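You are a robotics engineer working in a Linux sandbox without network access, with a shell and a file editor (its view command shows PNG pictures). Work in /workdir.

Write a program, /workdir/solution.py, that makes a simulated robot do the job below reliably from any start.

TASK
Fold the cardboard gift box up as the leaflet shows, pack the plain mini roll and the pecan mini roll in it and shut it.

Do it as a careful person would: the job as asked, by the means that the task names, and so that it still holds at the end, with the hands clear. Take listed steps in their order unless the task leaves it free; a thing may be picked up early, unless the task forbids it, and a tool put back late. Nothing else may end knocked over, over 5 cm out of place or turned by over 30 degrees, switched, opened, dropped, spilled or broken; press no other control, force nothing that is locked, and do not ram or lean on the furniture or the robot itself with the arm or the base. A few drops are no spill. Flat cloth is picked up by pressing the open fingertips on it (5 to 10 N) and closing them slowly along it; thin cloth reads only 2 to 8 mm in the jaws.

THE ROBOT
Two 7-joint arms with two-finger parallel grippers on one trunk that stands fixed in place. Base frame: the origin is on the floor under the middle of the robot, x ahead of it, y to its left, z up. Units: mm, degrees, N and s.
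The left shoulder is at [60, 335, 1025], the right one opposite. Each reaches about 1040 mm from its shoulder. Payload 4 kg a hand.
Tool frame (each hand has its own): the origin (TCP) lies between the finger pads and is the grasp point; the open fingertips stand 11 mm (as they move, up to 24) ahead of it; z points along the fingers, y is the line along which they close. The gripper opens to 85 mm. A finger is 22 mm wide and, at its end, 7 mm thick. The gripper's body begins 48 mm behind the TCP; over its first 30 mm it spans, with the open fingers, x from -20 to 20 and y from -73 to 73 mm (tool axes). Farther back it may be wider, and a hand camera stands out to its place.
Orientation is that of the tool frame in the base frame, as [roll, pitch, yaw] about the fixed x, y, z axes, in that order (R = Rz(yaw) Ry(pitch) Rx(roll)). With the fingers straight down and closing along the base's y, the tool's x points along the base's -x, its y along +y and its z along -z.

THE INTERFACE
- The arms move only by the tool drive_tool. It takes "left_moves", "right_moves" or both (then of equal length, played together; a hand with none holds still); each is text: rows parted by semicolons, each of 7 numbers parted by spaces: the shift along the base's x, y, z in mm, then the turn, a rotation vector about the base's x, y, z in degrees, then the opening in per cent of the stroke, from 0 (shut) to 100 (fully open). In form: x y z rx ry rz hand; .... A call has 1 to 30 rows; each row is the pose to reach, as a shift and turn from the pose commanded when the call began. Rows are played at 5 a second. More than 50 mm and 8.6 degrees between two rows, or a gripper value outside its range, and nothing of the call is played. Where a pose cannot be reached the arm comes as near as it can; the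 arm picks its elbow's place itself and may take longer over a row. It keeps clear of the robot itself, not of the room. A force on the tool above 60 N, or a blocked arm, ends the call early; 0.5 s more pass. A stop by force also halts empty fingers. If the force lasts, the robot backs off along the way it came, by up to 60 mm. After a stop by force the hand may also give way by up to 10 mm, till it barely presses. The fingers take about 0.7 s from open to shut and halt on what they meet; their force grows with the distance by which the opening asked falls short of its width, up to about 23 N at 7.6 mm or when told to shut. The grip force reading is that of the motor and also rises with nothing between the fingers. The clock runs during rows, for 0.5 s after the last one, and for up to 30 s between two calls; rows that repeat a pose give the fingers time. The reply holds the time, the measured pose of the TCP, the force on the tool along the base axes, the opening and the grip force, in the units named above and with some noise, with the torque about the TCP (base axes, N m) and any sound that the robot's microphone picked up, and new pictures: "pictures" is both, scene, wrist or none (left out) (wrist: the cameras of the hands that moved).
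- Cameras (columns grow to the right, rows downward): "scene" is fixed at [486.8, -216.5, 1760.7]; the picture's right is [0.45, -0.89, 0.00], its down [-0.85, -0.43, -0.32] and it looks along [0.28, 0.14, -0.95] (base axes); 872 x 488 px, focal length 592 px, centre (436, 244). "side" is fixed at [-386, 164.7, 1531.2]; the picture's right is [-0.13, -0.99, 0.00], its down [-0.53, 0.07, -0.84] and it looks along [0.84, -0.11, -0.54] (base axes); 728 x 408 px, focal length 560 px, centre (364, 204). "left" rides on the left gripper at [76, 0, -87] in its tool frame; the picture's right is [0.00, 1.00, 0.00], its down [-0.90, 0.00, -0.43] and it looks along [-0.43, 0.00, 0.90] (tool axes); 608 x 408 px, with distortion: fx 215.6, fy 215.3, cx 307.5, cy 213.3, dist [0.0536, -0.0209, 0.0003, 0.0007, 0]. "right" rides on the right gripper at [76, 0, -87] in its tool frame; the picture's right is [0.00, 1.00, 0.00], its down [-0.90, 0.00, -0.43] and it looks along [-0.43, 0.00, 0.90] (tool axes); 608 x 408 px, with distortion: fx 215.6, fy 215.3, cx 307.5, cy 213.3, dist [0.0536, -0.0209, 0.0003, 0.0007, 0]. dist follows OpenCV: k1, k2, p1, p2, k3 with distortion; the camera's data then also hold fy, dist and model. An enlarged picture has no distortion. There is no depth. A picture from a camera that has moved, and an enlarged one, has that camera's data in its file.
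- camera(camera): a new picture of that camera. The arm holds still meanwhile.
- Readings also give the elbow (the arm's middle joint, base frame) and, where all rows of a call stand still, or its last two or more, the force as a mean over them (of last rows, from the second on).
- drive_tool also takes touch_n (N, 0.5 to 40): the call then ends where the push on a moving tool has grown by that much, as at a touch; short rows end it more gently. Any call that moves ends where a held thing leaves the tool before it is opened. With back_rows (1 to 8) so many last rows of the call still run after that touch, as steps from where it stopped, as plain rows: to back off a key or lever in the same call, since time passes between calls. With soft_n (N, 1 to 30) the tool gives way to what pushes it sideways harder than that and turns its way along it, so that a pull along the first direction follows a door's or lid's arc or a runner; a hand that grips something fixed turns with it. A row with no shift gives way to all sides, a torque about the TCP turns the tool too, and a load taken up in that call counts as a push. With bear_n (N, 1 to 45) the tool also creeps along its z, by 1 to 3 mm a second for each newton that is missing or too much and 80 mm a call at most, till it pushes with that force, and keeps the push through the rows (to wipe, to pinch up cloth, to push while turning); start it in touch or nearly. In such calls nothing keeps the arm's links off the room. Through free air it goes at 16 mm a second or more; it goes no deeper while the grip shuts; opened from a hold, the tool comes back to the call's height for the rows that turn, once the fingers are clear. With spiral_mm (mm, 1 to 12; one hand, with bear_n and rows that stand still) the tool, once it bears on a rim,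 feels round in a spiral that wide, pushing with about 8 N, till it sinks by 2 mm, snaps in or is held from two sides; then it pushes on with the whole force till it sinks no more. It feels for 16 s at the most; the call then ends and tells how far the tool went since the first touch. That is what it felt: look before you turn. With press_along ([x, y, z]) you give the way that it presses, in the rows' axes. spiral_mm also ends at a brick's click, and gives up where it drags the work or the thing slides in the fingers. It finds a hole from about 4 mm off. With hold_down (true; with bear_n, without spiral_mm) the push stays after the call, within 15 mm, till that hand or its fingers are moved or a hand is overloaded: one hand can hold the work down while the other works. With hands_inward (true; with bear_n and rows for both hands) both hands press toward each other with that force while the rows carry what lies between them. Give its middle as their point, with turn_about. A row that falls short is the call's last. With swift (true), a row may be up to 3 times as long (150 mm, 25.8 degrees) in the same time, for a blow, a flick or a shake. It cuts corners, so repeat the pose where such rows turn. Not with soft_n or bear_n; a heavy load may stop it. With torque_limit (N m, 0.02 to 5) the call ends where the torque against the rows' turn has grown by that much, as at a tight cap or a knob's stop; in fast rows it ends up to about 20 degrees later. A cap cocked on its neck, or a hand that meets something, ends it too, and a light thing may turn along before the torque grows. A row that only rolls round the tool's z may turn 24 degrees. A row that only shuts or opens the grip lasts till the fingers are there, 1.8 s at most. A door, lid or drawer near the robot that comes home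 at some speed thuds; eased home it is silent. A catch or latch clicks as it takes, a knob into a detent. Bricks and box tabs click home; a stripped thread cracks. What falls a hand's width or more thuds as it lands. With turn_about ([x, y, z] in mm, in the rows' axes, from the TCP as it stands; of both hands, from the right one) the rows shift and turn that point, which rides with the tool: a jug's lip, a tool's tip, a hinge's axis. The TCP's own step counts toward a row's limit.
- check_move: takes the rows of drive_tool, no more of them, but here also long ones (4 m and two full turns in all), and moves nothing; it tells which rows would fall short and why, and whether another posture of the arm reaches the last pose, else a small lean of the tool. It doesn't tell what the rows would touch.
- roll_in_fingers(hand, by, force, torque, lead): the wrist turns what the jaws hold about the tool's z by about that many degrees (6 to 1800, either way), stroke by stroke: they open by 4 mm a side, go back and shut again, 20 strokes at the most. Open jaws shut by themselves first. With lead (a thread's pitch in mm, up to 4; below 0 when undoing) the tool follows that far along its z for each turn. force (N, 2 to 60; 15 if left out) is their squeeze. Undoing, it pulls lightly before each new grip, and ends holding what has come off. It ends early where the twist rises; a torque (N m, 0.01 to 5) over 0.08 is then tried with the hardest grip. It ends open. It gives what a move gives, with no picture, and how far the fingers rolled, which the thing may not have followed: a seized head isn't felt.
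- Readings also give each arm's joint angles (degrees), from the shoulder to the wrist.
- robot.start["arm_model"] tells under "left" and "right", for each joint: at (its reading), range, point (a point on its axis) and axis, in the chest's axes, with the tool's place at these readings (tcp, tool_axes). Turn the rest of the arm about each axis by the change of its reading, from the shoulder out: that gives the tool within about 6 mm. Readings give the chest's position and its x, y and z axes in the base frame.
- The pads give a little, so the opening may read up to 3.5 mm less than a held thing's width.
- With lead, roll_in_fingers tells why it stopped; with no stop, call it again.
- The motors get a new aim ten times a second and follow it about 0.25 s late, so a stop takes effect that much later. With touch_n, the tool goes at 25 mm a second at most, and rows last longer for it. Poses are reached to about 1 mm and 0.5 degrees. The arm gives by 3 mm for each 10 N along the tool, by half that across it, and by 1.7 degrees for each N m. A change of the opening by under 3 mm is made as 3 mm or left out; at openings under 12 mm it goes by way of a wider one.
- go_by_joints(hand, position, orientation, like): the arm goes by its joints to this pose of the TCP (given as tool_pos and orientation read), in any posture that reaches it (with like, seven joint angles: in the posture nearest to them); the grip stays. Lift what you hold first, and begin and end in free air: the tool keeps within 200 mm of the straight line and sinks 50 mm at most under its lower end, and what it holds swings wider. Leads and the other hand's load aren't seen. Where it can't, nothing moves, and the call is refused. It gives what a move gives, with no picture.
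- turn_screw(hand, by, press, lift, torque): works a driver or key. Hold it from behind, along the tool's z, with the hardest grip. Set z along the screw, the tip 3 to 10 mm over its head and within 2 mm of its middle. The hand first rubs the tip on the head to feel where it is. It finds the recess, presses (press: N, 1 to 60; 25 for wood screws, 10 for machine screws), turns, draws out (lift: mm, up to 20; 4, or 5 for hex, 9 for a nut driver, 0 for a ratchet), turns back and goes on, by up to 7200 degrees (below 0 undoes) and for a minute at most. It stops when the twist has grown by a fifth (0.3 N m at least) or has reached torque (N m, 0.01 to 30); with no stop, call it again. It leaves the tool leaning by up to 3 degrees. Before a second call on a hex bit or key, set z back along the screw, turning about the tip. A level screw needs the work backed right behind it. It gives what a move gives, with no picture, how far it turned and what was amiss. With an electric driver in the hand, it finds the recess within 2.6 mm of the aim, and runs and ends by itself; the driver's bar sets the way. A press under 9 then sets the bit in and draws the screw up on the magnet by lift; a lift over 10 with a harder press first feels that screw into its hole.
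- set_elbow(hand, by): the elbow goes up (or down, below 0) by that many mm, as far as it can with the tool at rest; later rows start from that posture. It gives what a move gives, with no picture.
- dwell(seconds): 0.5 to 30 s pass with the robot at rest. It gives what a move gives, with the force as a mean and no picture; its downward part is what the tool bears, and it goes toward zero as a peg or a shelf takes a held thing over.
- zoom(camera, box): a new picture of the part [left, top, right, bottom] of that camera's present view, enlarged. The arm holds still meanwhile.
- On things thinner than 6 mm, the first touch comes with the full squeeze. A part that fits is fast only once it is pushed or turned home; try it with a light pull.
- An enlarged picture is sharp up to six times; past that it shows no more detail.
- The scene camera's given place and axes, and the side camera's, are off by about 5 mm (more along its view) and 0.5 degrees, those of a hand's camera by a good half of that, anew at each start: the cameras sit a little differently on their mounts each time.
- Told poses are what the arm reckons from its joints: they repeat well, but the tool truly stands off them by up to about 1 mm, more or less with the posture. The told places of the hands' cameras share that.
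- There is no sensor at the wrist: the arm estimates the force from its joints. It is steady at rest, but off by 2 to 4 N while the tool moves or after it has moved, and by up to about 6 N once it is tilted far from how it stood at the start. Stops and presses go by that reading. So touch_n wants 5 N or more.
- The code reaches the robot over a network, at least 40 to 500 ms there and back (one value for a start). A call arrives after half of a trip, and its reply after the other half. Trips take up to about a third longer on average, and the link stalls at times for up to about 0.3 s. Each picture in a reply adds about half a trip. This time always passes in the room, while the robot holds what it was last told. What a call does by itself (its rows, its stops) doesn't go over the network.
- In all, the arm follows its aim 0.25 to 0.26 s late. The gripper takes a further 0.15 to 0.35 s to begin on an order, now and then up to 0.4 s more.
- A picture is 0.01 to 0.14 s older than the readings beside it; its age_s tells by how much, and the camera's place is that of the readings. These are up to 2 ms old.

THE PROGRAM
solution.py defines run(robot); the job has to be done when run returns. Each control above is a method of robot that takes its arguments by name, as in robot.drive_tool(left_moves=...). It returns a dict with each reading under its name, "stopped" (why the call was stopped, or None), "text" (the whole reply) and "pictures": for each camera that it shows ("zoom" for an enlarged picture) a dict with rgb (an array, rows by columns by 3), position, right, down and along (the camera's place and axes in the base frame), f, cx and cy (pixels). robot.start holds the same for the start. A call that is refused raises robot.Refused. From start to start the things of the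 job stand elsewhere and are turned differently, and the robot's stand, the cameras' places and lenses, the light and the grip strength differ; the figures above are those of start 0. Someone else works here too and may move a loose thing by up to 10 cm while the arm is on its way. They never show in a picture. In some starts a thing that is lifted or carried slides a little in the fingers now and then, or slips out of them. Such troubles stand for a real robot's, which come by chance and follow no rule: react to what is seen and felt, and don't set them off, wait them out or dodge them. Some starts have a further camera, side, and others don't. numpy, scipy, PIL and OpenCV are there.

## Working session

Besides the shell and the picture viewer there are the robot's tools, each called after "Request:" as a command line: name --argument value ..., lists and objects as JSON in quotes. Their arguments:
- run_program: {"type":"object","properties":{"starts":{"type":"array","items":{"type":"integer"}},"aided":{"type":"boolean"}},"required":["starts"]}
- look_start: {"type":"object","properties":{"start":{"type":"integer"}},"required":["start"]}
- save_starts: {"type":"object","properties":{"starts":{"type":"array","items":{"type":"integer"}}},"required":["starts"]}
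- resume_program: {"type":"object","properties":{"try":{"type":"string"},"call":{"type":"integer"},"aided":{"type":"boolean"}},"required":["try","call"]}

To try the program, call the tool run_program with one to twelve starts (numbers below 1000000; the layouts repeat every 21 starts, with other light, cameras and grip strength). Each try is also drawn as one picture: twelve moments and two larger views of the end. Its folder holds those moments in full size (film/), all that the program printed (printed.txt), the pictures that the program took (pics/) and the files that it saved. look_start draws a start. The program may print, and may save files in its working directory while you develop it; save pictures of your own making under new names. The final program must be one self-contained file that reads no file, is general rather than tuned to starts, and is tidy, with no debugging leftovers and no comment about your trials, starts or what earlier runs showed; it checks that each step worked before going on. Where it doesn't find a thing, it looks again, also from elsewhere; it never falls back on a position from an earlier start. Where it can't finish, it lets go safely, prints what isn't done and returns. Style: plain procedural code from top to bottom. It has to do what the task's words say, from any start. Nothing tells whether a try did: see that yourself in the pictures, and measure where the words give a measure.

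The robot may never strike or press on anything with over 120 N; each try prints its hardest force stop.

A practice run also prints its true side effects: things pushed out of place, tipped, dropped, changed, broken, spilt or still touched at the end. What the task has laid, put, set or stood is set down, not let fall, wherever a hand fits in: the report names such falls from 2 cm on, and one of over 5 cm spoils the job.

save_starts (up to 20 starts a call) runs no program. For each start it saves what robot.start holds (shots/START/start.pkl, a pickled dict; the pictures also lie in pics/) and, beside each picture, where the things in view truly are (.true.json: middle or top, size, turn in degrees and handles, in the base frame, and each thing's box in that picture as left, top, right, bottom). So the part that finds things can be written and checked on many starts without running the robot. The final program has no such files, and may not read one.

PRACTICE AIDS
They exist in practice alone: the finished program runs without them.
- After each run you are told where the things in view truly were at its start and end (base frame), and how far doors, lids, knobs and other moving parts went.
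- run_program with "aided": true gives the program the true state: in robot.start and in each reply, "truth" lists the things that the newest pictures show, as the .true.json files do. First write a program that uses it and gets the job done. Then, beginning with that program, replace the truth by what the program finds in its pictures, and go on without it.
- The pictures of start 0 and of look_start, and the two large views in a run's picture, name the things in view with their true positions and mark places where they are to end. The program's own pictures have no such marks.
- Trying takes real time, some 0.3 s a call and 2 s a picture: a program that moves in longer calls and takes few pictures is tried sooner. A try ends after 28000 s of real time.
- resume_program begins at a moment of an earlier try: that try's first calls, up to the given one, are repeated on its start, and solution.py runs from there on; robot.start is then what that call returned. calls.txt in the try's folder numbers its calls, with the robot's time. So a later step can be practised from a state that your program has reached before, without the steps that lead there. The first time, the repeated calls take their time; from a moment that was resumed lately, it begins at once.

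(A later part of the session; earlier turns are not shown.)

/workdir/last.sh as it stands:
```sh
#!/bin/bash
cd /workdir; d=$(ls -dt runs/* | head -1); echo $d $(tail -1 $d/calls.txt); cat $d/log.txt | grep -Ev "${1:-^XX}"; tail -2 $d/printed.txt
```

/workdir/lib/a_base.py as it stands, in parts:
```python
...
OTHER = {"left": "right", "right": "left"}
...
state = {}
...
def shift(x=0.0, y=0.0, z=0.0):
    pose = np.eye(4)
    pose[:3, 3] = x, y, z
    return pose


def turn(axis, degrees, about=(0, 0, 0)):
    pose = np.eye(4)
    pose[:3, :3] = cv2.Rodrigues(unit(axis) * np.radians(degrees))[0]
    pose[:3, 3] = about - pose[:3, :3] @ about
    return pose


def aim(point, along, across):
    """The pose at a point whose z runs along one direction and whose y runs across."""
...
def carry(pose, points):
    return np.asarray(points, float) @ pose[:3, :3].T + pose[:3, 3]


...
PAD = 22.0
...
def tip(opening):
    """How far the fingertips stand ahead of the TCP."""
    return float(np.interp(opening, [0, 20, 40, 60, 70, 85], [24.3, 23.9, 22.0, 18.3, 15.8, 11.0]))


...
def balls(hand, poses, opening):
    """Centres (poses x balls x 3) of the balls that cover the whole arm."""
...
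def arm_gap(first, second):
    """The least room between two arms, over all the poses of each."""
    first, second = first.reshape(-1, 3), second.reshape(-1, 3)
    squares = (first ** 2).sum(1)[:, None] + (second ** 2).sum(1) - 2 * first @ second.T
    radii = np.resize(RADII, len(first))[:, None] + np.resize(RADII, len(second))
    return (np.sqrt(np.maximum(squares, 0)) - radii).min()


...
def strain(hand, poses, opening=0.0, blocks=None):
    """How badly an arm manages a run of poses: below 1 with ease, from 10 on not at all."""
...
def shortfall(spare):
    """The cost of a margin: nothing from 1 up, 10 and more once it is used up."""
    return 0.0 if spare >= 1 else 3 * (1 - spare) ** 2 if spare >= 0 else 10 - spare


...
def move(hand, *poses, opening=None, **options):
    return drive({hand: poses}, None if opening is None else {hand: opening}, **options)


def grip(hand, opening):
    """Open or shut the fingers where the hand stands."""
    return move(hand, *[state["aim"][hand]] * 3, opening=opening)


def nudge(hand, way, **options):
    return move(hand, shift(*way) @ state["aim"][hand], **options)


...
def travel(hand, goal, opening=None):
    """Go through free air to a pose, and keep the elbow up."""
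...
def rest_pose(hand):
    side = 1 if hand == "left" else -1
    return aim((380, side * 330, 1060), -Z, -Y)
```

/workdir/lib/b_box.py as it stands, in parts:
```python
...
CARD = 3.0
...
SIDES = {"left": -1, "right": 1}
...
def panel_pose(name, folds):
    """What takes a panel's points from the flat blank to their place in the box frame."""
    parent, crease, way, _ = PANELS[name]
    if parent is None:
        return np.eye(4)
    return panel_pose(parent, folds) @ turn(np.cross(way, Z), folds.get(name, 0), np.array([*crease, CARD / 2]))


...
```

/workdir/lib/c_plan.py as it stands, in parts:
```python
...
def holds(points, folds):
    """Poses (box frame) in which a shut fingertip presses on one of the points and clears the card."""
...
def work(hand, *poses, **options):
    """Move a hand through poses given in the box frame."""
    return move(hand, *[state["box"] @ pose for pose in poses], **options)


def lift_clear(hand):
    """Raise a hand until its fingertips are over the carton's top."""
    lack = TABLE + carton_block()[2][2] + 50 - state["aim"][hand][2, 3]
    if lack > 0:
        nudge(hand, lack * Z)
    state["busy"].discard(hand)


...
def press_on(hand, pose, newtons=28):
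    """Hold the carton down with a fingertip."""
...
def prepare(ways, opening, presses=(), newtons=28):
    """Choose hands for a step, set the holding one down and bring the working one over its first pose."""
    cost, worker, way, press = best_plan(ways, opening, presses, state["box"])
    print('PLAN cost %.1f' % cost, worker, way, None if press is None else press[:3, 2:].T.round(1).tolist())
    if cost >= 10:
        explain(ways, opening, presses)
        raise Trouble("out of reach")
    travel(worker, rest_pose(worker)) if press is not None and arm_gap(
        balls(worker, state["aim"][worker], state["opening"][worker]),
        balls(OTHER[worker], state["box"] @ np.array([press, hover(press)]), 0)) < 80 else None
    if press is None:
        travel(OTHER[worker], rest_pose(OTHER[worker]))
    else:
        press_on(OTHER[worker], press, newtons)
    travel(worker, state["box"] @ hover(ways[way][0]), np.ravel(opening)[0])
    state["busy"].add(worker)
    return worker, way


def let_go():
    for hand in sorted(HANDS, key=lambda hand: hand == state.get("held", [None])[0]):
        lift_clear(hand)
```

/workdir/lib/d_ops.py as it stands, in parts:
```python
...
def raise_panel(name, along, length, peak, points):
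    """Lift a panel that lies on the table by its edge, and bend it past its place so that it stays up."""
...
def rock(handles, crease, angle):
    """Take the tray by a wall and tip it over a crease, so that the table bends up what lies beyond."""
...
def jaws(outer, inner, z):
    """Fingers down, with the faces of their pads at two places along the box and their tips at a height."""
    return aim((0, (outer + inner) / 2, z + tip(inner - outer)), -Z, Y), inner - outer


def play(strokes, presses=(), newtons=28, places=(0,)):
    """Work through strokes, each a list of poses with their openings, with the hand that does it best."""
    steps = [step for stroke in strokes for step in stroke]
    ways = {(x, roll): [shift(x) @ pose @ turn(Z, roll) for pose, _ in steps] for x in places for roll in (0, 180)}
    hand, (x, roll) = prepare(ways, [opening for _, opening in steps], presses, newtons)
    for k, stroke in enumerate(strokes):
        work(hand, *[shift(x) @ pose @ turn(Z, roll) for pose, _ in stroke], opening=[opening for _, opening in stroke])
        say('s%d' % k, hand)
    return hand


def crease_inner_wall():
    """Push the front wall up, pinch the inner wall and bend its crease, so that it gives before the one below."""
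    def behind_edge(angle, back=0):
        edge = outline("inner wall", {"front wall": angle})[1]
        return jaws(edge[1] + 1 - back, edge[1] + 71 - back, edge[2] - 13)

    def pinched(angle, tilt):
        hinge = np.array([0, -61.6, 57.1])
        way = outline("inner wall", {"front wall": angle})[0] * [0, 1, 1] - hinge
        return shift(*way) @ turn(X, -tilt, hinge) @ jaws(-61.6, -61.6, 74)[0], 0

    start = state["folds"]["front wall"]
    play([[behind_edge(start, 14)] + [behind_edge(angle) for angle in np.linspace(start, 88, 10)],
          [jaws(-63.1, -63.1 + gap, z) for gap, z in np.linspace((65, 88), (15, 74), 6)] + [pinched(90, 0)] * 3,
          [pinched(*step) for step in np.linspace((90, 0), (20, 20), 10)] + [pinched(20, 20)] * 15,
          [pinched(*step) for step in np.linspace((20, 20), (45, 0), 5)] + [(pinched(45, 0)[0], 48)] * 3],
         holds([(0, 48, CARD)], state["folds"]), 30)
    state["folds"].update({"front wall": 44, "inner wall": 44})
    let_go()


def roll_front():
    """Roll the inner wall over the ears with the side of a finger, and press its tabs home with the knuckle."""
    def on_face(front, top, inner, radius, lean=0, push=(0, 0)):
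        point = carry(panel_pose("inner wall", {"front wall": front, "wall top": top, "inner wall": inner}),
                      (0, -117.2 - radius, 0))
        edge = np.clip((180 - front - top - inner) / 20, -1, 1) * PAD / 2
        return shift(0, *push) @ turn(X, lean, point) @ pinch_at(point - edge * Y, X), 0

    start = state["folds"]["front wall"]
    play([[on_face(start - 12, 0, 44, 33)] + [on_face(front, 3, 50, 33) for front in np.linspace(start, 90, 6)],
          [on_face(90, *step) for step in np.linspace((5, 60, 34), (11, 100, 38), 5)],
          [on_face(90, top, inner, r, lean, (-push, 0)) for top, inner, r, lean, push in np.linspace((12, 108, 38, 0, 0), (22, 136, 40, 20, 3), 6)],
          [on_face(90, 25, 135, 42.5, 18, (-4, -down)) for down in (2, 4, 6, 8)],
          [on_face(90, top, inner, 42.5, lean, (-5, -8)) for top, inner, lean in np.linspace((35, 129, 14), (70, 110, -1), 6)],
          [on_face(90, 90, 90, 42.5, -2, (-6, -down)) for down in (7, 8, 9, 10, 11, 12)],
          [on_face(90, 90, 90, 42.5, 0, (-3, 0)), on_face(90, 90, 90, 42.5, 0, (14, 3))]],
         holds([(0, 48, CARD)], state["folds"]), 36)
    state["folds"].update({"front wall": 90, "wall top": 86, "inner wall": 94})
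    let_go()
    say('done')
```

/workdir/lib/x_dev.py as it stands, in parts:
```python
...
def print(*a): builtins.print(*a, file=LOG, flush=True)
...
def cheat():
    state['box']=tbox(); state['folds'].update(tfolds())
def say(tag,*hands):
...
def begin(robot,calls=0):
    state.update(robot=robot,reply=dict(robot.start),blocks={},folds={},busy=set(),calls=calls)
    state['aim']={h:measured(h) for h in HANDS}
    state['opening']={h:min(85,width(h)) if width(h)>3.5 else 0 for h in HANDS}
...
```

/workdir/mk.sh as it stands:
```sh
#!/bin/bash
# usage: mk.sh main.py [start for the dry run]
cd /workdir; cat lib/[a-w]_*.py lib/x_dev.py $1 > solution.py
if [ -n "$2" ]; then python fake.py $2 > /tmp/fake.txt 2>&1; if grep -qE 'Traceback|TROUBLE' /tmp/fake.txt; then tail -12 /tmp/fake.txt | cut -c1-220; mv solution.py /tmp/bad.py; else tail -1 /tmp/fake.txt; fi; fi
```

View /workdir/runs/044_start9/film.png

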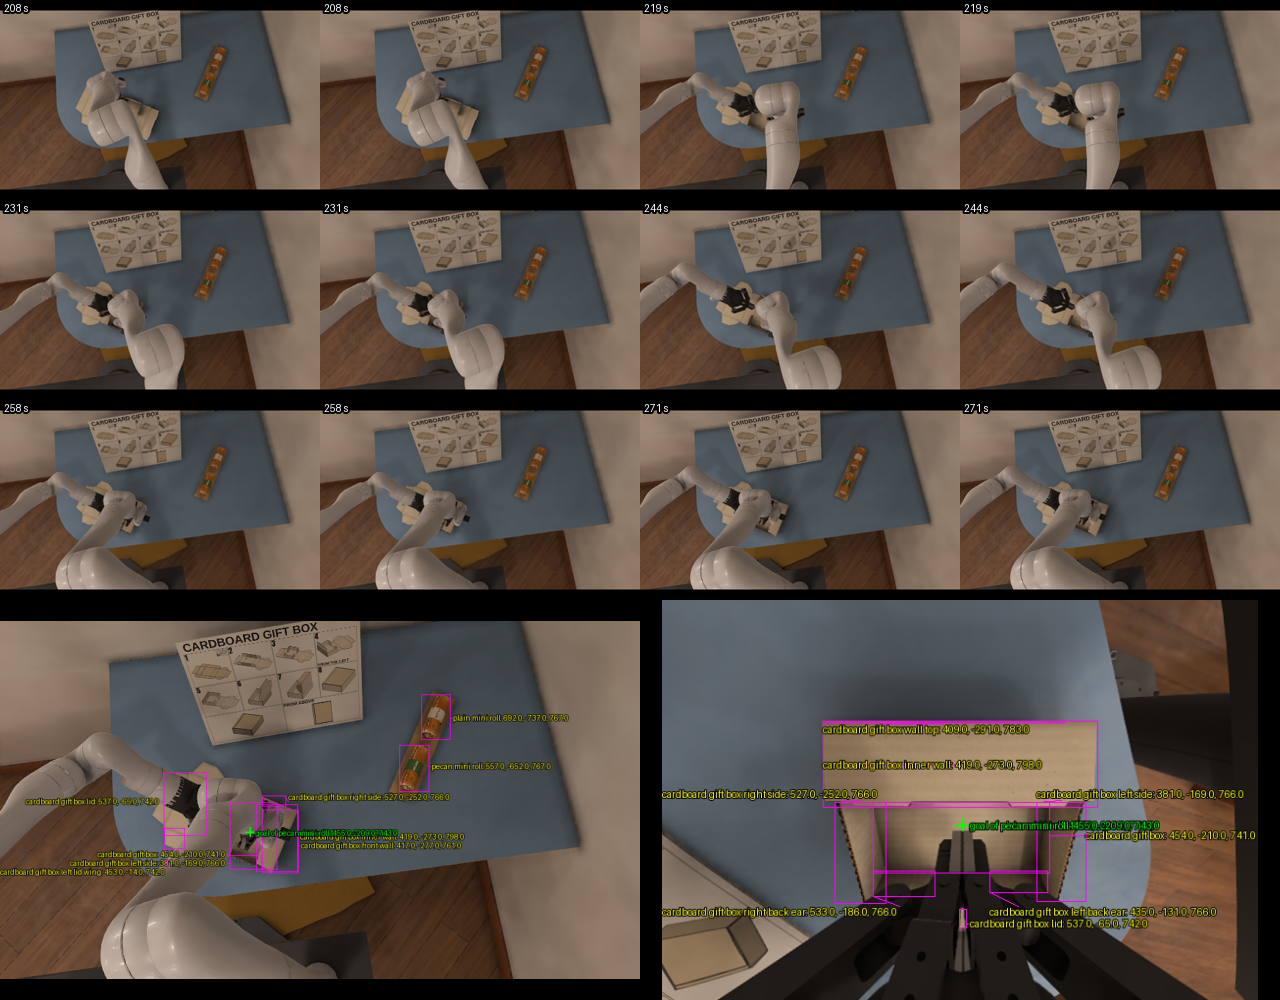

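```bash
cd /workdir; python - <<'E'
s=open('lib/d_ops.py').read()
i=s.index('def roll_front')
s=s[:i]+'''def roll_front():
    """Roll the inner wall over the ears with one fingertip of a leaning hand; the other then presses the tabs home."""
    def on_face(s, front, top, inner, radius, skew=20, push=0, press=0):
        point = carry(panel_pose("inner wall", {"front wall": front, "wall top": top, "inner wall": inner}),
                      (-20 * s, -117.2 - radius, 0))
        edge = np.clip((180 - front - top - inner) / 20, -1, 1) * PAD / 2
        return (shift(0, -push, -press) @ shift(*point) @ turn(Z, -skew * s) @ turn(Y, -25 * s)
                @ aim((edge, 33.5 * s, tip(60)), -Z, X)), 60

    def strokes(s):
        start = state["folds"]["front wall"]
        return [[on_face(s, start - 14, 0, 44, 33)] + [on_face(s, front, 3, 50, 33) for front in np.linspace(start, 90, 6)],
                [on_face(s, 90, *step) for step in np.linspace((5, 60, 32), (11, 100, 30), 5)],
                [on_face(s, 90, *step) for step in np.linspace((12, 108, 30, 20, 0), (14, 136, 30, 20, 2), 6)],
                [on_face(s, 90, 25, 134, 30, 18, 4, press) for press in (2, 4, 6, 8)],
                [on_face(s, 90, *step) for step in np.linspace((35, 129, 30, 15, 5, 8), (65, 115, 30, 9, 5, 7), 6)],
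                [on_face(s, 90, 90, 90, 30, 8, 5, press) for press in (7, 9, 11, 13, 15, 15, 15)],
                [on_face(s, 90, 90, 90, 30, 8, 2, -3), on_face(s, 90, 90, 90, 30, 8, -14, -8)]]

    play([strokes(-1), strokes(1)], holds([(0, 48, CARD)], state["folds"]), 36)
    state["folds"].update({"front wall": 90, "wall top": 86, "inner wall": 94})
    let_go()
    say('done')
'''
a=s.index('def play'); b=s.index('def crease_inner_wall')
s=s[:a]+'''def play(variants, presses=(), newtons=28):
    """Work through one of the variants, a list of strokes made of poses with openings, with the best hand."""
    ways = {(k, roll): [pose @ turn(Z, roll) for stroke in strokes for pose, _ in stroke]
            for k, strokes in enumerate(variants) for roll in (0, 180)}
    hand, (k, roll) = prepare(ways, [opening for stroke in variants[0] for _, opening in stroke], presses, newtons)
    for n, stroke in enumerate(variants[k]):
        work(hand, *[pose @ turn(Z, roll) for pose, _ in stroke], opening=[opening for _, opening in stroke])
        say('s%d' % n, hand)
    return hand


'''+s[b:]
s=s.replace('play([[behind_edge(start, 14)]','play([[[behind_edge(start, 14)]').replace('''(pinched(45, 0)[0], 48)] * 3],''','''(pinched(45, 0)[0], 48)] * 3]],''')
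open('lib/d_ops.py','w').write(s)
E
cat > src/e21.py <<'E'
def run(robot):
    begin(robot,107); state['folds']={'left side':89,'right side':90,'left front ear':86,'right front ear':86,'left back ear':86,'right back ear':86,'front wall':44,'inner wall':44}; cheat()
    roll_front()
E
./mk.sh src/e21.py; sed -n 104,110p runs/044_start9/calls.txt
```

```text
104 236.8 s drive_tool
105 240.6 s drive_tool
106 241.7 s drive_tool
107 243.0 s drive_tool
108 243.9 s drive_tool
109 245.2 s drive_tool
110 246.8 s drive_tool
```

Request:
resume_program --try "044_start9" --call 107 --aided true

```text
start 9: the program ran to its end; ended at 274 s after 16 calls; force stops 0; side effects: gift box inner is still touched; picture: runs/045_start9/film.png
truly, at the start (base frame, mm): cardboard gift box middle [453.0, -201.0, 741.0], turned -28.0 degrees; plain mini roll middle [692.0, -737.0, 767.0], turned 148.0 degrees; cardboard gift box inside top [453.0, -199.0, 743.0], turned -28.0 degrees; pecan mini roll middle [557.0, -652.0, 767.0], turned 148.0 degrees; cardboard gift box left back ear middle [397.0, -74.0, 741.0], turned to 0.0 degrees (shut 90.0, open 0.0); cardboard gift box left lid wing middle [446.0, -5.0, 741.0], turned to 0.0 degrees (shut 90.0, open 0.0); cardboard gift box left side middle [356.0, -150.0, 741.0], turned to 0.0 degrees (shut 90.0, open 0.0); cardboard gift box back wall middle [493.0, -124.0, 741.0], turned to -0.0 degrees (shut 90.0, open 0.0); cardboard gift box lid middle [531.0, -53.0, 741.0], turned to -0.0 degrees (shut 90.0, open 0.0); cardboard gift box lid flap middle [566.0, 15.0, 741.0], turned to 0.0 degrees (shut 90.0, open 0.0); cardboard gift box inner wall middle [387.0, -326.0, 741.0], turned to -0.0 degrees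 (shut 90.0, open 0.0); cardboard gift box left front ear middle [316.0, -227.0, 741.0], turned to -0.0 degrees (shut 90.0, open 0.0); cardboard gift box wall top middle [399.0, -302.0, 741.0], turned to -0.0 degrees (shut 90.0, open 0.0); cardboard gift box right lid wing middle [618.0, -95.0, 741.0], turned to 0.0 degrees (shut 90.0, open 0.0); cardboard gift box front wall middle [412.0, -277.0, 741.0], turned to -0.0 degrees (shut 90.0, open 0.0); cardboard gift box right back ear middle [588.0, -175.0, 741.0], turned to 0.0 degrees (shut 90.0, open 0.0)
truly, at the end (base frame, mm): cardboard gift box middle [458.0, -205.0, 741.0], turned -29.0 degrees; plain mini roll middle [692.0, -737.0, 767.0], turned 148.0 degrees; cardboard gift box inside top [459.0, -203.0, 743.0], turned -29.0 degrees; pecan mini roll middle [557.0, -652.0, 767.0], turned 148.0 degrees; cardboard gift box inner wall middle [415.0, -281.0, 791.0], turned to 101.2 degrees (shut 90.0, open 0.0); cardboard gift box wall top middle [407.0, -295.0, 773.0], turned to 2.3 degrees (shut 90.0, open 0.0); cardboard gift box right front ear middle [476.0, -284.0, 766.0], turned to 86.7 degrees (shut 90.0, open 0.0); cardboard gift box front wall middle [418.0, -276.0, 756.0], turned to 37.3 degrees (shut 90.0, open 0.0); cardboard gift box right back ear middle [536.0, -180.0, 766.0], turned to 86.8 degrees (shut 90.0, open 0.0); cardboard gift box left front ear middle [380.0, -230.0, 767.0], turned to 87.2 degrees (shut 90.0, open 0.0); cardboard gift box left back ear middle [437.0, -125.0, 767.0], turned to 86.8 degrees (shut 90.0, open 0.0); cardboard gift box back wall middle [500.0, -129.0, 742.0], turned to 0.0 degrees (shut 90.0, open 0.0); cardboard gift box right side middle [531.0, -246.0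, 766.0], turned to 90.2 degrees (shut 90.0, open 0.0); cardboard gift box left side middle [384.0, -164.0, 766.0], turned to 88.7 degrees (shut 90.0, open 0.0); cardboard gift box lid middle [539.0, -59.0, 742.0], turned to -0.0 degrees (shut 90.0, open 0.0); cardboard gift box right lid wing middle [626.0, -104.0, 742.0], turned to 0.1 degrees (shut 90.0, open 0.0)
truly, parts that move: cardboard gift box left back ear turns from 90 (shut) to 0 (open) degrees: 0 at the start, 0 to 86.9 on the way, 86.8 at the end; cardboard gift box left lid wing turns from 90 (shut) to 0 (open) degrees: 0 at the start, 0 to 0.1 on the way, 0.1 at the end; cardboard gift box left side turns from 90 (shut) to 0 (open) degrees: 0 at the start, 0 to 90.3 on the way, 88.7 at the end; cardboard gift box back wall turns from 90 (shut) to 0 (open) degrees: -0 at the start, -0 to 0.2 on the way, 0 at the end; cardboard gift box lid turns from 90 (shut) to 0 (open) degrees: -0 at the start, -0.2 to -0 on the way, -0 at the end; cardboard gift box lid flap turns from 90 (shut) to 0 (open) degrees: 0 at the start, 0 to 0 on the way, 0 at the end; cardboard gift box inner wall turns from 90 (shut) to 0 (open) degrees: -0 at the start, -1.5 to 154.8 on the way, 101.2 at the end; cardboard gift box left front ear turns from 90 (shut) to 0 (open) degrees: -0 at the start, -0 to 90.7 on the way, 87.2 at the end
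```

```bash
cd /workdir; ./last.sh
```

```text
runs/045_start9 123 273.7 s drive_tool
PLAN cost 0.0 right (0, 180) [[-0.0, -0.7, -0.7], [0.0, 57.4, 28.0]]
s0 #115 | r[ 49. -62.  92.] e[ 1.1 -1.1  1.7] F[-0.8 -4.   1.9] w60.8 | box[ 2. -2.  1.] y0 t0 RBE=87 LBE=87 IW=65 WT=8 RFE=90 FW=90 RS=89 LS=89 LFE=90
s1 #116 | r[ 31. -63.  72.] e[1.6 1.1 2.6] F[ 1.4 -0.5  4.8] w64.6 | box[ 2. -2.  1.] y0 t0 IW=94 WT=10 RFE=88 FW=76 LFE=88
s2 #117 | r[ 32. -73.  61.] e[2.2 5.2 8. ] F[-2.6  3.9 15.9] w65.9 | box[ 2. -2.  1.] y0 t0 IW=106 FW=65
s3 #118 | r[ 31. -74.  59.] e[ 3.1  9.1 16.7] F[-6.4  7.  35.2] w66.9 | box[ 2. -2.  1.] y0 t0 IW=109 FW=63
s4 #119 | r[ 30. -96.  47.] e[ 7.4 -3.6  9.1] F[ 6.5 -9.1 19.2] w69.1 | box[ 2. -1.  1.] y0 t0 IW=114 FW=39 LFE=86 RS=92 LS=90
    STOP stopped in row 7 (right hand): the held thing left the tool; the commanded pose is now the measured 
s5 #120 | r[ 23. -91.  29.] e[0. 0. 0.] F[-3.6 -2.7  2.1] w64.6 | box[2. 0. 1.] y-1 t0 IW=155 FW=15 RFE=87
s6 #121 | r[ 23. -74.  50.] e[ 1.  -0.7  0.2] F[-1.6 -3.4  1.8] w62.7 | box[2. 5. 1.] y0 t0 IW=144 WT=6 FW=30 RFE=91 LFE=91
done #123 | box[2. 5. 1.] y0 t0 IW=101 WT=2 RFE=87 FW=37 LFE=87 RS=90 LS=89
```

```bash
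cd /workdir; sed -i 's/aim((edge, 33.5 \* s, tip(60)), -Z, X)/aim((33.5 * s, -edge, tip(60)), -Z, X)/' lib/d_ops.py; ./mk.sh src/e21.py
```

```text
(no output)
```

Request:
resume_program --try "044_start9" --call 107 --aided true

```text
start 9: the program ran to its end; ended at 273 s after 15 calls; force stops 0; side effects: none; picture: runs/046_start9/film.png
truly, at the start (base frame, mm): cardboard gift box middle [453.0, -201.0, 741.0], turned -28.0 degrees; plain mini roll middle [692.0, -737.0, 767.0], turned 148.0 degrees; cardboard gift box inside top [453.0, -199.0, 743.0], turned -28.0 degrees; pecan mini roll middle [557.0, -652.0, 767.0], turned 148.0 degrees; cardboard gift box left back ear middle [397.0, -74.0, 741.0], turned to 0.0 degrees (shut 90.0, open 0.0); cardboard gift box left lid wing middle [446.0, -5.0, 741.0], turned to 0.0 degrees (shut 90.0, open 0.0); cardboard gift box left side middle [356.0, -150.0, 741.0], turned to 0.0 degrees (shut 90.0, open 0.0); cardboard gift box back wall middle [493.0, -124.0, 741.0], turned to -0.0 degrees (shut 90.0, open 0.0); cardboard gift box lid middle [531.0, -53.0, 741.0], turned to -0.0 degrees (shut 90.0, open 0.0); cardboard gift box lid flap middle [566.0, 15.0, 741.0], turned to 0.0 degrees (shut 90.0, open 0.0); cardboard gift box inner wall middle [387.0, -326.0, 741.0], turned to -0.0 degrees (shut 90.0, open 0.0); cardboard gift box left front ear middle [316.0, -227.0, 741.0], turned to -0.0 degrees (shut 90.0, open 0.0); cardboard gift box wall top middle [399.0, -302.0, 741.0], turned to -0.0 degrees (shut 90.0, open 0.0); cardboard gift box right lid wing middle [618.0, -95.0, 741.0], turned to 0.0 degrees (shut 90.0, open 0.0); cardboard gift box front wall middle [412.0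, -277.0, 741.0], turned to -0.0 degrees (shut 90.0, open 0.0); cardboard gift box right back ear middle [588.0, -175.0, 741.0], turned to 0.0 degrees (shut 90.0, open 0.0)
truly, at the end (base frame, mm): cardboard gift box middle [453.0, -215.0, 741.0], turned -30.0 degrees; plain mini roll middle [692.0, -737.0, 767.0], turned 148.0 degrees; cardboard gift box inside top [454.0, -214.0, 743.0], turned -30.0 degrees; pecan mini roll middle [557.0, -652.0, 767.0], turned 148.0 degrees; cardboard gift box inner wall middle [414.0, -283.0, 802.0], turned to 79.2 degrees (shut 90.0, open 0.0); cardboard gift box wall top middle [406.0, -297.0, 783.0], turned to 7.3 degrees (shut 90.0, open 0.0); cardboard gift box front wall middle [415.0, -282.0, 761.0], turned to 51.5 degrees (shut 90.0, open 0.0); cardboard gift box left front ear middle [376.0, -239.0, 766.0], turned to 87.4 degrees (shut 90.0, open 0.0); cardboard gift box right front ear middle [471.0, -294.0, 766.0], turned to 87.4 degrees (shut 90.0, open 0.0); cardboard gift box left back ear middle [434.0, -135.0, 766.0], turned to 86.8 degrees (shut 90.0, open 0.0); cardboard gift box right back ear middle [532.0, -192.0, 766.0], turned to 86.8 degrees (shut 90.0, open 0.0); cardboard gift box left side middle [380.0, -173.0, 766.0], turned to 90.0 degrees (shut 90.0, open 0.0); cardboard gift box back wall middle [496.0, -141.0, 742.0], turned to 0.0 degrees (shut 90.0, open 0.0); cardboard gift box right side middle [526.0, -257.0, 766.0], turned to 90.1 degrees (shut 90.0, open 0.0); cardboard gift box lid middle [537.0, -71.0, 742.0], turned to -0.0 degrees (shut 90.0, open 0.0); cardboard gift box left lid wing middle [454.0, -19.0, 742.0], turned to 0.1 degrees (shut 90.0, open 0.0)
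truly, parts that move: cardboard gift box left back ear turns from 90 (shut) to 0 (open) degrees: 0 at the start, 0 to 86.9 on the way, 86.8 at the end; cardboard gift box left lid wing turns from 90 (shut) to 0 (open) degrees: 0 at the start, 0 to 0.1 on the way, 0.1 at the end; cardboard gift box left side turns from 90 (shut) to 0 (open) degrees: 0 at the start, 0 to 90.1 on the way, 90 at the end; cardboard gift box back wall turns from 90 (shut) to 0 (open) degrees: -0 at the start, -0 to 0.2 on the way, 0 at the end; cardboard gift box lid turns from 90 (shut) to 0 (open) degrees: -0 at the start, -0 to -0 on the way, -0 at the end; cardboard gift box lid flap turns from 90 (shut) to 0 (open) degrees: 0 at the start, 0 to 0 on the way, 0 at the end; cardboard gift box inner wall turns from 90 (shut) to 0 (open) degrees: -0 at the start, -0 to 137.9 on the way, 79.2 at the end; cardboard gift box left front ear turns from 90 (shut) to 0 (open) degrees: -0 at the start, -0 to 90.1 on the way, 87.4 at the end
```

```bash
cd /workdir; ./last.sh
```

```text
runs/046_start9 122 272.3 s drive_tool
PLAN cost 1.3 right (0, 180) [[-0.0, -0.7, -0.7], [0.0, 57.4, 28.0]]
s0 #114 | r[  2. -54. 109.] e[-0.6  0.2  0.5] F[-2.  -1.1  0.6] w60.2 | box[ 2. -1.  1.] y0 t0 IW=54 WT=4 RBE=87 LBE=87 FW=88 LFE=90 RFE=90 RS=89 LS=89
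s1 #115 | r[ -4. -28.  80.] e[0.5 1.2 1.6] F[-1.4 -0.6  2.1] w60.8 | box[ 2. -1.  1.] y0 t0 IW=93 WT=12 FW=90
s2 #116 | r[ -5. -38.  65.] e[-0.1  5.2  2.7] F[-1.4  6.3  3.7] w61.1 | box[ 2. -2.  1.] y0 t0 IW=125 FW=86
s3 #117 | r[ -4. -39.  60.] e[0.6 7.7 8. ] F[-1.2  9.5 13.8] w62.7 | box[ 2. -2.  1.] y0 t0 IW=134 WT=10 FW=89
s4 #118 | r[ -2. -41.  54.] e[ 1.8 10.7  7.1] F[ 1.5 14.8 10.7] w63.7 | box[ 3. -4.  1.] y0 t0 IW=138 WT=16 FW=90 LS=90
s5 #119 | r[ -2. -40.  47.] e[ 2.  10.8 10.6] F[ 0.6 16.1 19.3] w63.4 | box[ 3. -4.  1.] y0 t0 IW=136 WT=22 RS=90
    STOP stopped in row 2 (right hand): the held thing left the tool; the commanded pose is now the measured 
s6 #120 | r[ -3. -30.  61.] e[0. 0. 0.] F[-2.8  0.9  0.2] w60.2 | box[ 3. -5.  1.] y0 t0 IW=123 WT=12 FW=86
done #122 | box[ 3. -6.  1.] y0 t0 IW=79 WT=7 FW=52 LFE=87 RFE=87
```

```bash
cd /workdir; python - <<'E'
s=open('lib/d_ops.py').read()
i=s.index('def roll_front')
s=s[:i]+'''def roll_front():
    """Roll the inner wall over the ears and squeeze it home."""
    def on_face(front, top, inner, radius, outer=None):
        folds = {"front wall": front, "wall top": top, "inner wall": inner}
        point = carry(panel_pose("inner wall", folds), (0, -117.2 - radius, 0))
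        face = point[1] + 1 - 3.5 * (1 + np.clip((180 - front - top - inner) / 20, -1, 1))
        return jaws(face - 48 if outer is None else outer, face, point[2])

    start = state["folds"]["front wall"]
    hand = play([[[on_face(start - 14, 0, 44, 33)] + [on_face(front, 3, 50, 33) for front in np.linspace(start, 90, 6)],
           [on_face(90, *step) for step in np.linspace((5, 60, 33), (11, 95, 36), 5)],
           [on_face(90, *step) for step in np.linspace((12, 103, 37, -72), (13, 135, 42, -63), 7)],
           [jaws(-63, -63 + gap, z) for gap, z in np.linspace((24, 17), (14, 13), 4)] + [(jaws(-57, -57, 12)[0], 0)] * 4,
           [(jaws(-57.5, -57.5, z)[0], 0) for z in (10, 8, 6, 4)],
           [jaws(-73, -49, 12)] * 3 + [jaws(-73, -49, z) for z in (20, 30, 38)],
           ]], holds([(0, 48, CARD)], state["folds"]), 36)
    forward = -state["box"][:3, 1]
    move(hand, *[state["aim"][hand]] * 8, bear_n=20, press_along=forward.tolist()); say('bear', hand)
    for k in range(4):
        move(hand, *[shift(z=-depth) @ state["aim"][hand] for depth in (2, 4, 6, 8, 10, 12, 14)], bear_n=20, press_along=forward.tolist())
        say('drag', hand)
    work(hand, jaws(-75, -25, 20)[0], opening=50)
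    state["folds"].update({"front wall": 90, "wall top": 86, "inner wall": 94})
    let_go()
    say('done')
'''
open('lib/d_ops.py','w').write(s)
E
./mk.sh src/e21.py
```

```text
(no output)
```

Request:
resume_program --try "044_start9" --call 107 --aided true

```text
start 9: the program ran to its end; ended at 277 s after 18 calls; force stops 0; side effects: none; picture: runs/047_start9/film.png
truly, at the start (base frame, mm): cardboard gift box middle [453.0, -201.0, 741.0], turned -28.0 degrees; plain mini roll middle [692.0, -737.0, 767.0], turned 148.0 degrees; cardboard gift box inside top [453.0, -199.0, 743.0], turned -28.0 degrees; pecan mini roll middle [557.0, -652.0, 767.0], turned 148.0 degrees; cardboard gift box left back ear middle [397.0, -74.0, 741.0], turned to 0.0 degrees (shut 90.0, open 0.0); cardboard gift box left lid wing middle [446.0, -5.0, 741.0], turned to 0.0 degrees (shut 90.0, open 0.0); cardboard gift box left side middle [356.0, -150.0, 741.0], turned to 0.0 degrees (shut 90.0, open 0.0); cardboard gift box back wall middle [493.0, -124.0, 741.0], turned to -0.0 degrees (shut 90.0, open 0.0); cardboard gift box lid middle [531.0, -53.0, 741.0], turned to -0.0 degrees (shut 90.0, open 0.0); cardboard gift box lid flap middle [566.0, 15.0, 741.0], turned to 0.0 degrees (shut 90.0, open 0.0); cardboard gift box inner wall middle [387.0, -326.0, 741.0], turned to -0.0 degrees (shut 90.0, open 0.0); cardboard gift box left front ear middle [316.0, -227.0, 741.0], turned to -0.0 degrees (shut 90.0, open 0.0); cardboard gift box wall top middle [399.0, -302.0, 741.0], turned to -0.0 degrees (shut 90.0, open 0.0); cardboard gift box right lid wing middle [618.0, -95.0, 741.0], turned to 0.0 degrees (shut 90.0, open 0.0); cardboard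 gift box front wall middle [412.0, -277.0, 741.0], turned to -0.0 degrees (shut 90.0, open 0.0); cardboard gift box right back ear middle [588.0, -175.0, 741.0], turned to 0.0 degrees (shut 90.0, open 0.0)
truly, at the end (base frame, mm): cardboard gift box middle [453.0, -212.0, 741.0], turned -29.0 degrees; plain mini roll middle [692.0, -737.0, 767.0], turned 148.0 degrees; cardboard gift box inside top [454.0, -211.0, 743.0], turned -29.0 degrees; pecan mini roll middle [557.0, -652.0, 767.0], turned 148.0 degrees; cardboard gift box inner wall middle [419.0, -274.0, 796.0], turned to 73.4 degrees (shut 90.0, open 0.0); cardboard gift box wall top middle [409.0, -293.0, 783.0], turned to 33.5 degrees (shut 90.0, open 0.0); cardboard gift box front wall middle [416.0, -280.0, 761.0], turned to 51.5 degrees (shut 90.0, open 0.0); cardboard gift box left front ear middle [377.0, -238.0, 766.0], turned to 87.2 degrees (shut 90.0, open 0.0); cardboard gift box right front ear middle [473.0, -291.0, 766.0], turned to 87.3 degrees (shut 90.0, open 0.0); cardboard gift box left back ear middle [433.0, -133.0, 766.0], turned to 86.7 degrees (shut 90.0, open 0.0); cardboard gift box right back ear middle [532.0, -187.0, 766.0], turned to 86.6 degrees (shut 90.0, open 0.0); cardboard gift box back wall middle [495.0, -137.0, 742.0], turned to 0.1 degrees (shut 90.0, open 0.0); cardboard gift box left side middle [380.0, -172.0, 766.0], turned to 89.8 degrees (shut 90.0, open 0.0); cardboard gift box right side middle [527.0, -253.0, 766.0], turned to 90.0 degrees (shut 90.0, open 0.0); cardboard gift box lid middle [534.0, -66.0, 742.0], turned to -0.1 degrees (shut 90.0, open 0.0); cardboard gift box left lid wing middle [450.0, -16.0, 742.0], turned to 0.1 degrees (shut 90.0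, open 0.0)
truly, parts that move: cardboard gift box left back ear turns from 90 (shut) to 0 (open) degrees: 0 at the start, 0 to 86.9 on the way, 86.7 at the end; cardboard gift box left lid wing turns from 90 (shut) to 0 (open) degrees: 0 at the start, 0 to 0.1 on the way, 0.1 at the end; cardboard gift box left side turns from 90 (shut) to 0 (open) degrees: 0 at the start, 0 to 90.1 on the way, 89.8 at the end; cardboard gift box back wall turns from 90 (shut) to 0 (open) degrees: -0 at the start, -0 to 0.4 on the way, 0.1 at the end; cardboard gift box lid turns from 90 (shut) to 0 (open) degrees: -0 at the start, -0.4 to -0 on the way, -0.1 at the end; cardboard gift box lid flap turns from 90 (shut) to 0 (open) degrees: 0 at the start, 0 to 0 on the way, 0 at the end; cardboard gift box inner wall turns from 90 (shut) to 0 (open) degrees: -0 at the start, -0 to 134.6 on the way, 73.4 at the end; cardboard gift box left front ear turns from 90 (shut) to 0 (open) degrees: -0 at the start, -0 to 90 on the way, 87.2 at the end
```

```bash
cd /workdir; ./last.sh
```

```text
runs/047_start9 125 276.5 s drive_tool
PLAN cost 0.4 right (0, 0) [[-0.0, -0.7, -0.7], [0.0, 57.4, 28.0]]
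s0 #112 | r[ -1. -66. 100.] e[-0.7 -0.7  0.8] F[-1.5 -0.7 -0.6] w47.7 | box[ 2. -1.  1.] y0 t0 IW=54 WT=4 RBE=87 LBE=87 FW=87 LFE=89 RFE=89 RS=89 LS=89
s1 #113 | r[ -0. -49.  71.] e[-0.4 -0.2  2.2] F[-3.4 -0.3  1.9] w49.3 | box[ 2. -1.  1.] y0 t0 WT=12 IW=90 FW=90
s2 #114 | r[ -0. -49.  47.] e[-0.  -0.1  1.9] F[-2.2  1.2  3.2] w28.5 | box[ 2. -1.  1.] y0 t0 IW=135 WT=9
s3 #115 | r[ -0. -55.  40.] e[-0.   2.4  3.5] F[-2.4  4.7  6.1] w17.3 | box[ 2. -1.  1.] y0 t0 IW=130 WT=35
s4 #116 | r[ -0. -59.  35.] e[-0.1 -1.1  6.9] F[-4.  -2.9 15.3] w9.3 | box[ 2. -1.  1.] y0 t0 IW=121 WT=58 LS=90
s5 #117 | r[ -1. -59.  63.] e[-0.7  1.8  1.4] F[-2.1  4.   0.7] w25.3 | box[ 2. -2.  1.] y0 t0 WT=36 IW=106 FW=86
bear #118 | r[  1. -71.  65.] e[0. 0. 0.] F[-1.6 16.3  2.8] w27.5 | box[ 4. -8.  1.] y0 t0 WT=33 IW=111
drag #119 | r[  2. -76.  55.] e[0. 0. 0.] F[-2.5 16.5 10.2] w28.5 | box[ 4. -8.  1.] y0 t0 WT=56 IW=123 FW=91 RS=90
drag #120 | r[  2. -77.  42.] e[0. 0. 0.] F[-1.8 19.6 11.1] w28.8 | box[ 3. -9.  1.] y0 t0 WT=60 IW=120
drag #121 | r[  2. -77.  27.] e[0. 0. 0.] F[-1.9 19.2 11.5] w28.8 | box[ 3. -9.  1.] y0 t0
drag #122 | r[  2. -77.  25.] e[0. 0. 0.] F[-7.7 18.3 38.9] w29.4 | box[ 3. -9.  1.] y0 t0 WT=61
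done #125 | box[ 1. -4.  1.] y0 t0 IW=73 WT=34 FW=52 LFE=87 RFE=87
```

```bash
cd /workdir; python - <<'E'
s=open('lib/d_ops.py').read()
i=s.index('    start = state["folds"]["front wall"]\n    hand = play([[[on_face')
s=s[:i]+'''    start = state["folds"]["front wall"]
    strokes = [[on_face(start - 14, 0, 44, 33)] + [on_face(front, 3, 50, 33) for front in np.linspace(start, 90, 6)],
           [on_face(90, *step) for step in np.linspace((5, 60, 33), (11, 95, 36), 5)],
           [on_face(90, *step) for step in np.linspace((12, 103, 37, -72), (13, 135, 42, -63), 7)],
           [jaws(-63, -63 + gap, z) for gap, z in np.linspace((24, 17), (14, 13), 4)] + [(jaws(-57, -57, 12)[0], 0)] * 4,
           [(jaws(-58, -58, z)[0], 0) for z in (10, 8, 6, 4, 6, 8, 10)]]
    hand = play([[[(shift(40) @ p, o) for p, o in stroke] for stroke in strokes]], holds([(0, 48, CARD)], state["folds"]), 30)
    state["folds"].update({"front wall": 90, "wall top": 86, "inner wall": 94})
    other = OTHER[hand]
    lift_clear(other)
    working = balls(hand, state["aim"][hand], 10)
    press = min(holds([(-55, -58, 55)], state["folds"]), key=lambda p: strain(other, state["box"] @ p) + shortfall((arm_gap(working, balls(other, state["box"] @ p, 0)) - 8) / 50))
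    print(press[:3, 2:].T)
    grip(hand, 13); say('loose', hand)
    press_on(other, press, 20); say('press', other, hand)
    nudge(other, -5 * Z, step=1); say('press', other, hand)
    nudge(other, -5 * Z, step=1); say('press', other, hand)
    grip(hand, 0); say('shut', other, hand)
    nudge(other, -5 * Z, step=1); say('press', other, hand)
    grip(hand, 13); say('loose', other, hand)
    grip(hand, 30)
    let_go()
    say('done')
'''
open('lib/d_ops.py','w').write(s)
E
./mk.sh src/e21.py
```

```text
(no output)
```

Request:
resume_program --try "044_start9" --call 107 --aided true

```text
start 9: the program ran to its end; ended at 299 s after 27 calls; force stops 0; side effects: none; picture: runs/048_start9/film.png
truly, at the start (base frame, mm): cardboard gift box middle [453.0, -201.0, 741.0], turned -28.0 degrees; plain mini roll middle [692.0, -737.0, 767.0], turned 148.0 degrees; cardboard gift box inside top [453.0, -199.0, 743.0], turned -28.0 degrees; pecan mini roll middle [557.0, -652.0, 767.0], turned 148.0 degrees; cardboard gift box left back ear middle [397.0, -74.0, 741.0], turned to 0.0 degrees (shut 90.0, open 0.0); cardboard gift box left lid wing middle [446.0, -5.0, 741.0], turned to 0.0 degrees (shut 90.0, open 0.0); cardboard gift box left side middle [356.0, -150.0, 741.0], turned to 0.0 degrees (shut 90.0, open 0.0); cardboard gift box back wall middle [493.0, -124.0, 741.0], turned to -0.0 degrees (shut 90.0, open 0.0); cardboard gift box lid middle [531.0, -53.0, 741.0], turned to -0.0 degrees (shut 90.0, open 0.0); cardboard gift box lid flap middle [566.0, 15.0, 741.0], turned to 0.0 degrees (shut 90.0, open 0.0); cardboard gift box inner wall middle [387.0, -326.0, 741.0], turned to -0.0 degrees (shut 90.0, open 0.0);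 cardboard gift box left front ear middle [316.0, -227.0, 741.0], turned to -0.0 degrees (shut 90.0, open 0.0); cardboard gift box wall top middle [399.0, -302.0, 741.0], turned to -0.0 degrees (shut 90.0, open 0.0); cardboard gift box right lid wing middle [618.0, -95.0, 741.0], turned to 0.0 degrees (shut 90.0, open 0.0); cardboard gift box front wall middle [412.0, -277.0, 741.0], turned to -0.0 degrees (shut 90.0, open 0.0); cardboard gift box right back ear middle [588.0, -175.0, 741.0], turned to 0.0 degrees (shut 90.0, open 0.0)
truly, at the end (base frame, mm): cardboard gift box middle [453.0, -213.0, 742.0], turned -28.0 degrees; plain mini roll middle [692.0, -737.0, 767.0], turned 148.0 degrees; cardboard gift box inside top [454.0, -211.0, 743.0], turned -28.0 degrees; pecan mini roll middle [557.0, -652.0, 767.0], turned 148.0 degrees; cardboard gift box wall top middle [426.0, -264.0, 791.0], turned to 86.4 degrees (shut 90.0, open 0.0); cardboard gift box left front ear middle [377.0, -238.0, 766.0], turned to 89.6 degrees (shut 90.0, open 0.0); cardboard gift box right front ear middle [474.0, -290.0, 766.0], turned to 89.6 degrees (shut 90.0, open 0.0); cardboard gift box inner wall middle [427.0, -261.0, 767.0], turned to 92.7 degrees (shut 90.0, open 0.0); cardboard gift box front wall middle [424.0, -267.0, 766.0], turned to 89.4 degrees (shut 90.0, open 0.0); cardboard gift box left side middle [379.0, -173.0, 766.0], turned to 89.7 degrees (shut 90.0, open 0.0); cardboard gift box right side middle [527.0, -252.0, 766.0], turned to 89.8 degrees (shut 90.0, open 0.0); cardboard gift box left back ear middle [431.0, -133.0, 766.0], turned to 86.8 degrees (shut 90.0, open 0.0); cardboard gift box right back ear middle [531.0, -186.0, 766.0], turned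 to 86.7 degrees (shut 90.0, open 0.0); cardboard gift box back wall middle [493.0, -136.0, 742.0], turned to -0.0 degrees (shut 90.0, open 0.0); cardboard gift box left lid wing middle [446.0, -17.0, 742.0], turned to 0.1 degrees (shut 90.0, open 0.0); cardboard gift box lid middle [531.0, -65.0, 742.0], turned to 0.1 degrees (shut 90.0, open 0.0)
truly, parts that move: cardboard gift box left back ear turns from 90 (shut) to 0 (open) degrees: 0 at the start, 0 to 86.9 on the way, 86.8 at the end; cardboard gift box left lid wing turns from 90 (shut) to 0 (open) degrees: 0 at the start, 0 to 0.1 on the way, 0.1 at the end; cardboard gift box left side turns from 90 (shut) to 0 (open) degrees: 0 at the start, 0 to 89.8 on the way, 89.7 at the end; cardboard gift box back wall turns from 90 (shut) to 0 (open) degrees: -0 at the start, -1 to 0.1 on the way, -0 at the end; cardboard gift box lid turns from 90 (shut) to 0 (open) degrees: -0 at the start, -0.1 to 0.1 on the way, 0.1 at the end; cardboard gift box lid flap turns from 90 (shut) to 0 (open) degrees: 0 at the start, 0 to 0 on the way, 0 at the end; cardboard gift box inner wall turns from 90 (shut) to 0 (open) degrees: -0 at the start, -0 to 136.3 on the way, 92.7 at the end; cardboard gift box left front ear turns from 90 (shut) to 0 (open) degrees: -0 at the start, -0 to 90 on the way, 89.6 at the end
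```

```bash
cd /workdir; ./last.sh
```

```text
runs/048_start9 134 299.3 s drive_tool
PLAN cost 0.0 right (0, 180) [[-0.0, -0.7, -0.7], [0.0, 57.4, 28.0]]
s0 #113 | r[ 40. -66.  99.] e[ 0.3 -0.3  0.3] F[-1.1 -1.5  0.3] w47.7 | box[ 2. -1.  1.] y0 t0 IW=53 RBE=87 LBE=87 WT=4 RFE=89 FW=88 RS=89 LS=89 LFE=89
s1 #114 | r[ 40. -48.  70.] e[0.2 0.7 1.3] F[-1.7  0.3  2.2] w49.3 | box[ 2. -1.  1.] y0 t0 WT=12 IW=90 FW=90
    STOP stopped in row 7 (right hand): the held thing left the tool; the commanded pose is now the measured 
s2 #115 | r[ 40. -49.  47.] e[0. 0. 0.] F[-2.1  0.5  1.2] w27.2 | box[ 1. -0.  1.] y0 t0 IW=136 WT=8
s3 #116 | r[ 41. -56.  38.] e[1.  1.  2.1] F[-1.8  2.9  5.5] w14.7 | box[ 2. -1.  1.] y0 t0 IW=128 WT=41
s4 #117 | r[ 41. -59.  36.] e[ 0.7 -0.9  1.2] F[-1.7  0.6  5. ] w9.3 | box[ 2. -1.  1.] y0 t0 IW=121 WT=58 LS=90
[[  0.7  -0.   -0.7]
 [-64.4 -58.   80. ]]
loose #119 | r[ 40. -59.  36.] e[ 0.4 -0.7  1.3] F[-1.8  2.1  1.4] w14.1 | box[ 1. -4.  2.] y0 t0 IW=120 WT=52
press #126 | l[-64. -59.  79.] e[ 0.6 -0.6  8.6] F[-5.2  1.3 15. ] w0.0 | r[ 41. -59.  36.] e[ 0.7 -1.   1.2] F[0.  0.8 1.2] w14.4 | box[ 1. -4.  2.] y0 t1
press #127 | l[-64. -58.  78.] e[ 0.8 -0.4 13. ] F[-6.9  2.5 20.6] w0.0 | r[ 41. -59.  36.] e[ 0.6 -1.1  1.2] F[0.7 0.3 1.2] w14.4 | box[ 1. -4.  2.] y0 t1 IW=115 WT=58
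press #128 | l[-63. -58.  76.] e[ 1.   0.1 16.1] F[-10.2   4.1  25.3] w0.0 | r[ 41. -59.  36.] e[ 0.6 -1.2  1.2] F[-1.8 -0.2  1.2] w14.1 | box[ 2. -3.  2.] y0 t0 IW=102 FW=89 WT=72
shut #129 | l[-63. -58.  76.] e[ 1.6  0.3 16.1] F[-8.2  5.4 23.7] w0.0 | r[ 41. -60.  35.] e[ 1.4 -2.3  0.9] F[-0.  -2.2  1.4] w9.6 | box[ 2. -2.  2.] y1 t1 IW=109
press #130 | l[-63. -58.  75.] e[ 1.7  0.4 20.3] F[-10.5   6.3  29.2] w0.0 | r[ 42. -60.  35.] e[ 1.6 -2.1  0.9] F[ 0.8 -2.3  1.3] w9.6 | box[ 2. -2.  2.] y1 t1 IW=102 WT=78
    heard: click, click
loose #131 | l[-62. -60.  74.] e[ 2.6 -1.6 19.4] F[-7.1  1.6 28. ] w0.0 | r[ 42. -60.  36.] e[ 1.6 -2.5  1.2] F[-1.   1.   1.6] w12.8 | box[ 2. -3.  4.] y1 t3 IW=95 WT=86
done #134 | box[ 2. -5.  2.] y1 t0 IW=93
```

```bash
cd /workdir; python - <<'E'
s=open('lib/a_base.py').read()
s=s.replace('aim((380, side * 330, 1060), -Z, -Y)','aim((330, side * 440, 1060), -Z, -Y)')
open('lib/a_base.py','w').write(s)
s=open('lib/c_plan.py').read()
a=s.index('    travel(worker, rest_pose(worker)) if press'); b=s.index('    if press is None:\n        travel(OTHER')
s=s[:a]+'''    if press is not None:
        travel(worker, rest_pose(worker))
'''+s[b:]
open('lib/c_plan.py','w').write(s)
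E
cat > src/e22.py <<'E'
def run(robot):
    begin(robot,134); state['folds']={'left side':89,'right side':90,'left front ear':90,'right front ear':90,'left back ear':86,'right back ear':86,'front wall':90,'wall top':86,'inner wall':94}; cheat()
    raise_panel('flap',0,42.2,165,[(x,y,CARD) for x in (-50,0,50) for y in (130,160)]); cheat()
    for side,s in SIDES.items():
        raise_panel(side+' wing',13,41,150,[(-50*s,180,CARD),(-25*s,135,CARD),(-50*s,135,CARD)]); cheat()
    rock([((x,-58,22),10) for x in (0,-30,30)],61.7,50)
E
./mk.sh src/e22.py 9
```

```text
start 9 calls 67 sim 167 cpu 0.7
```

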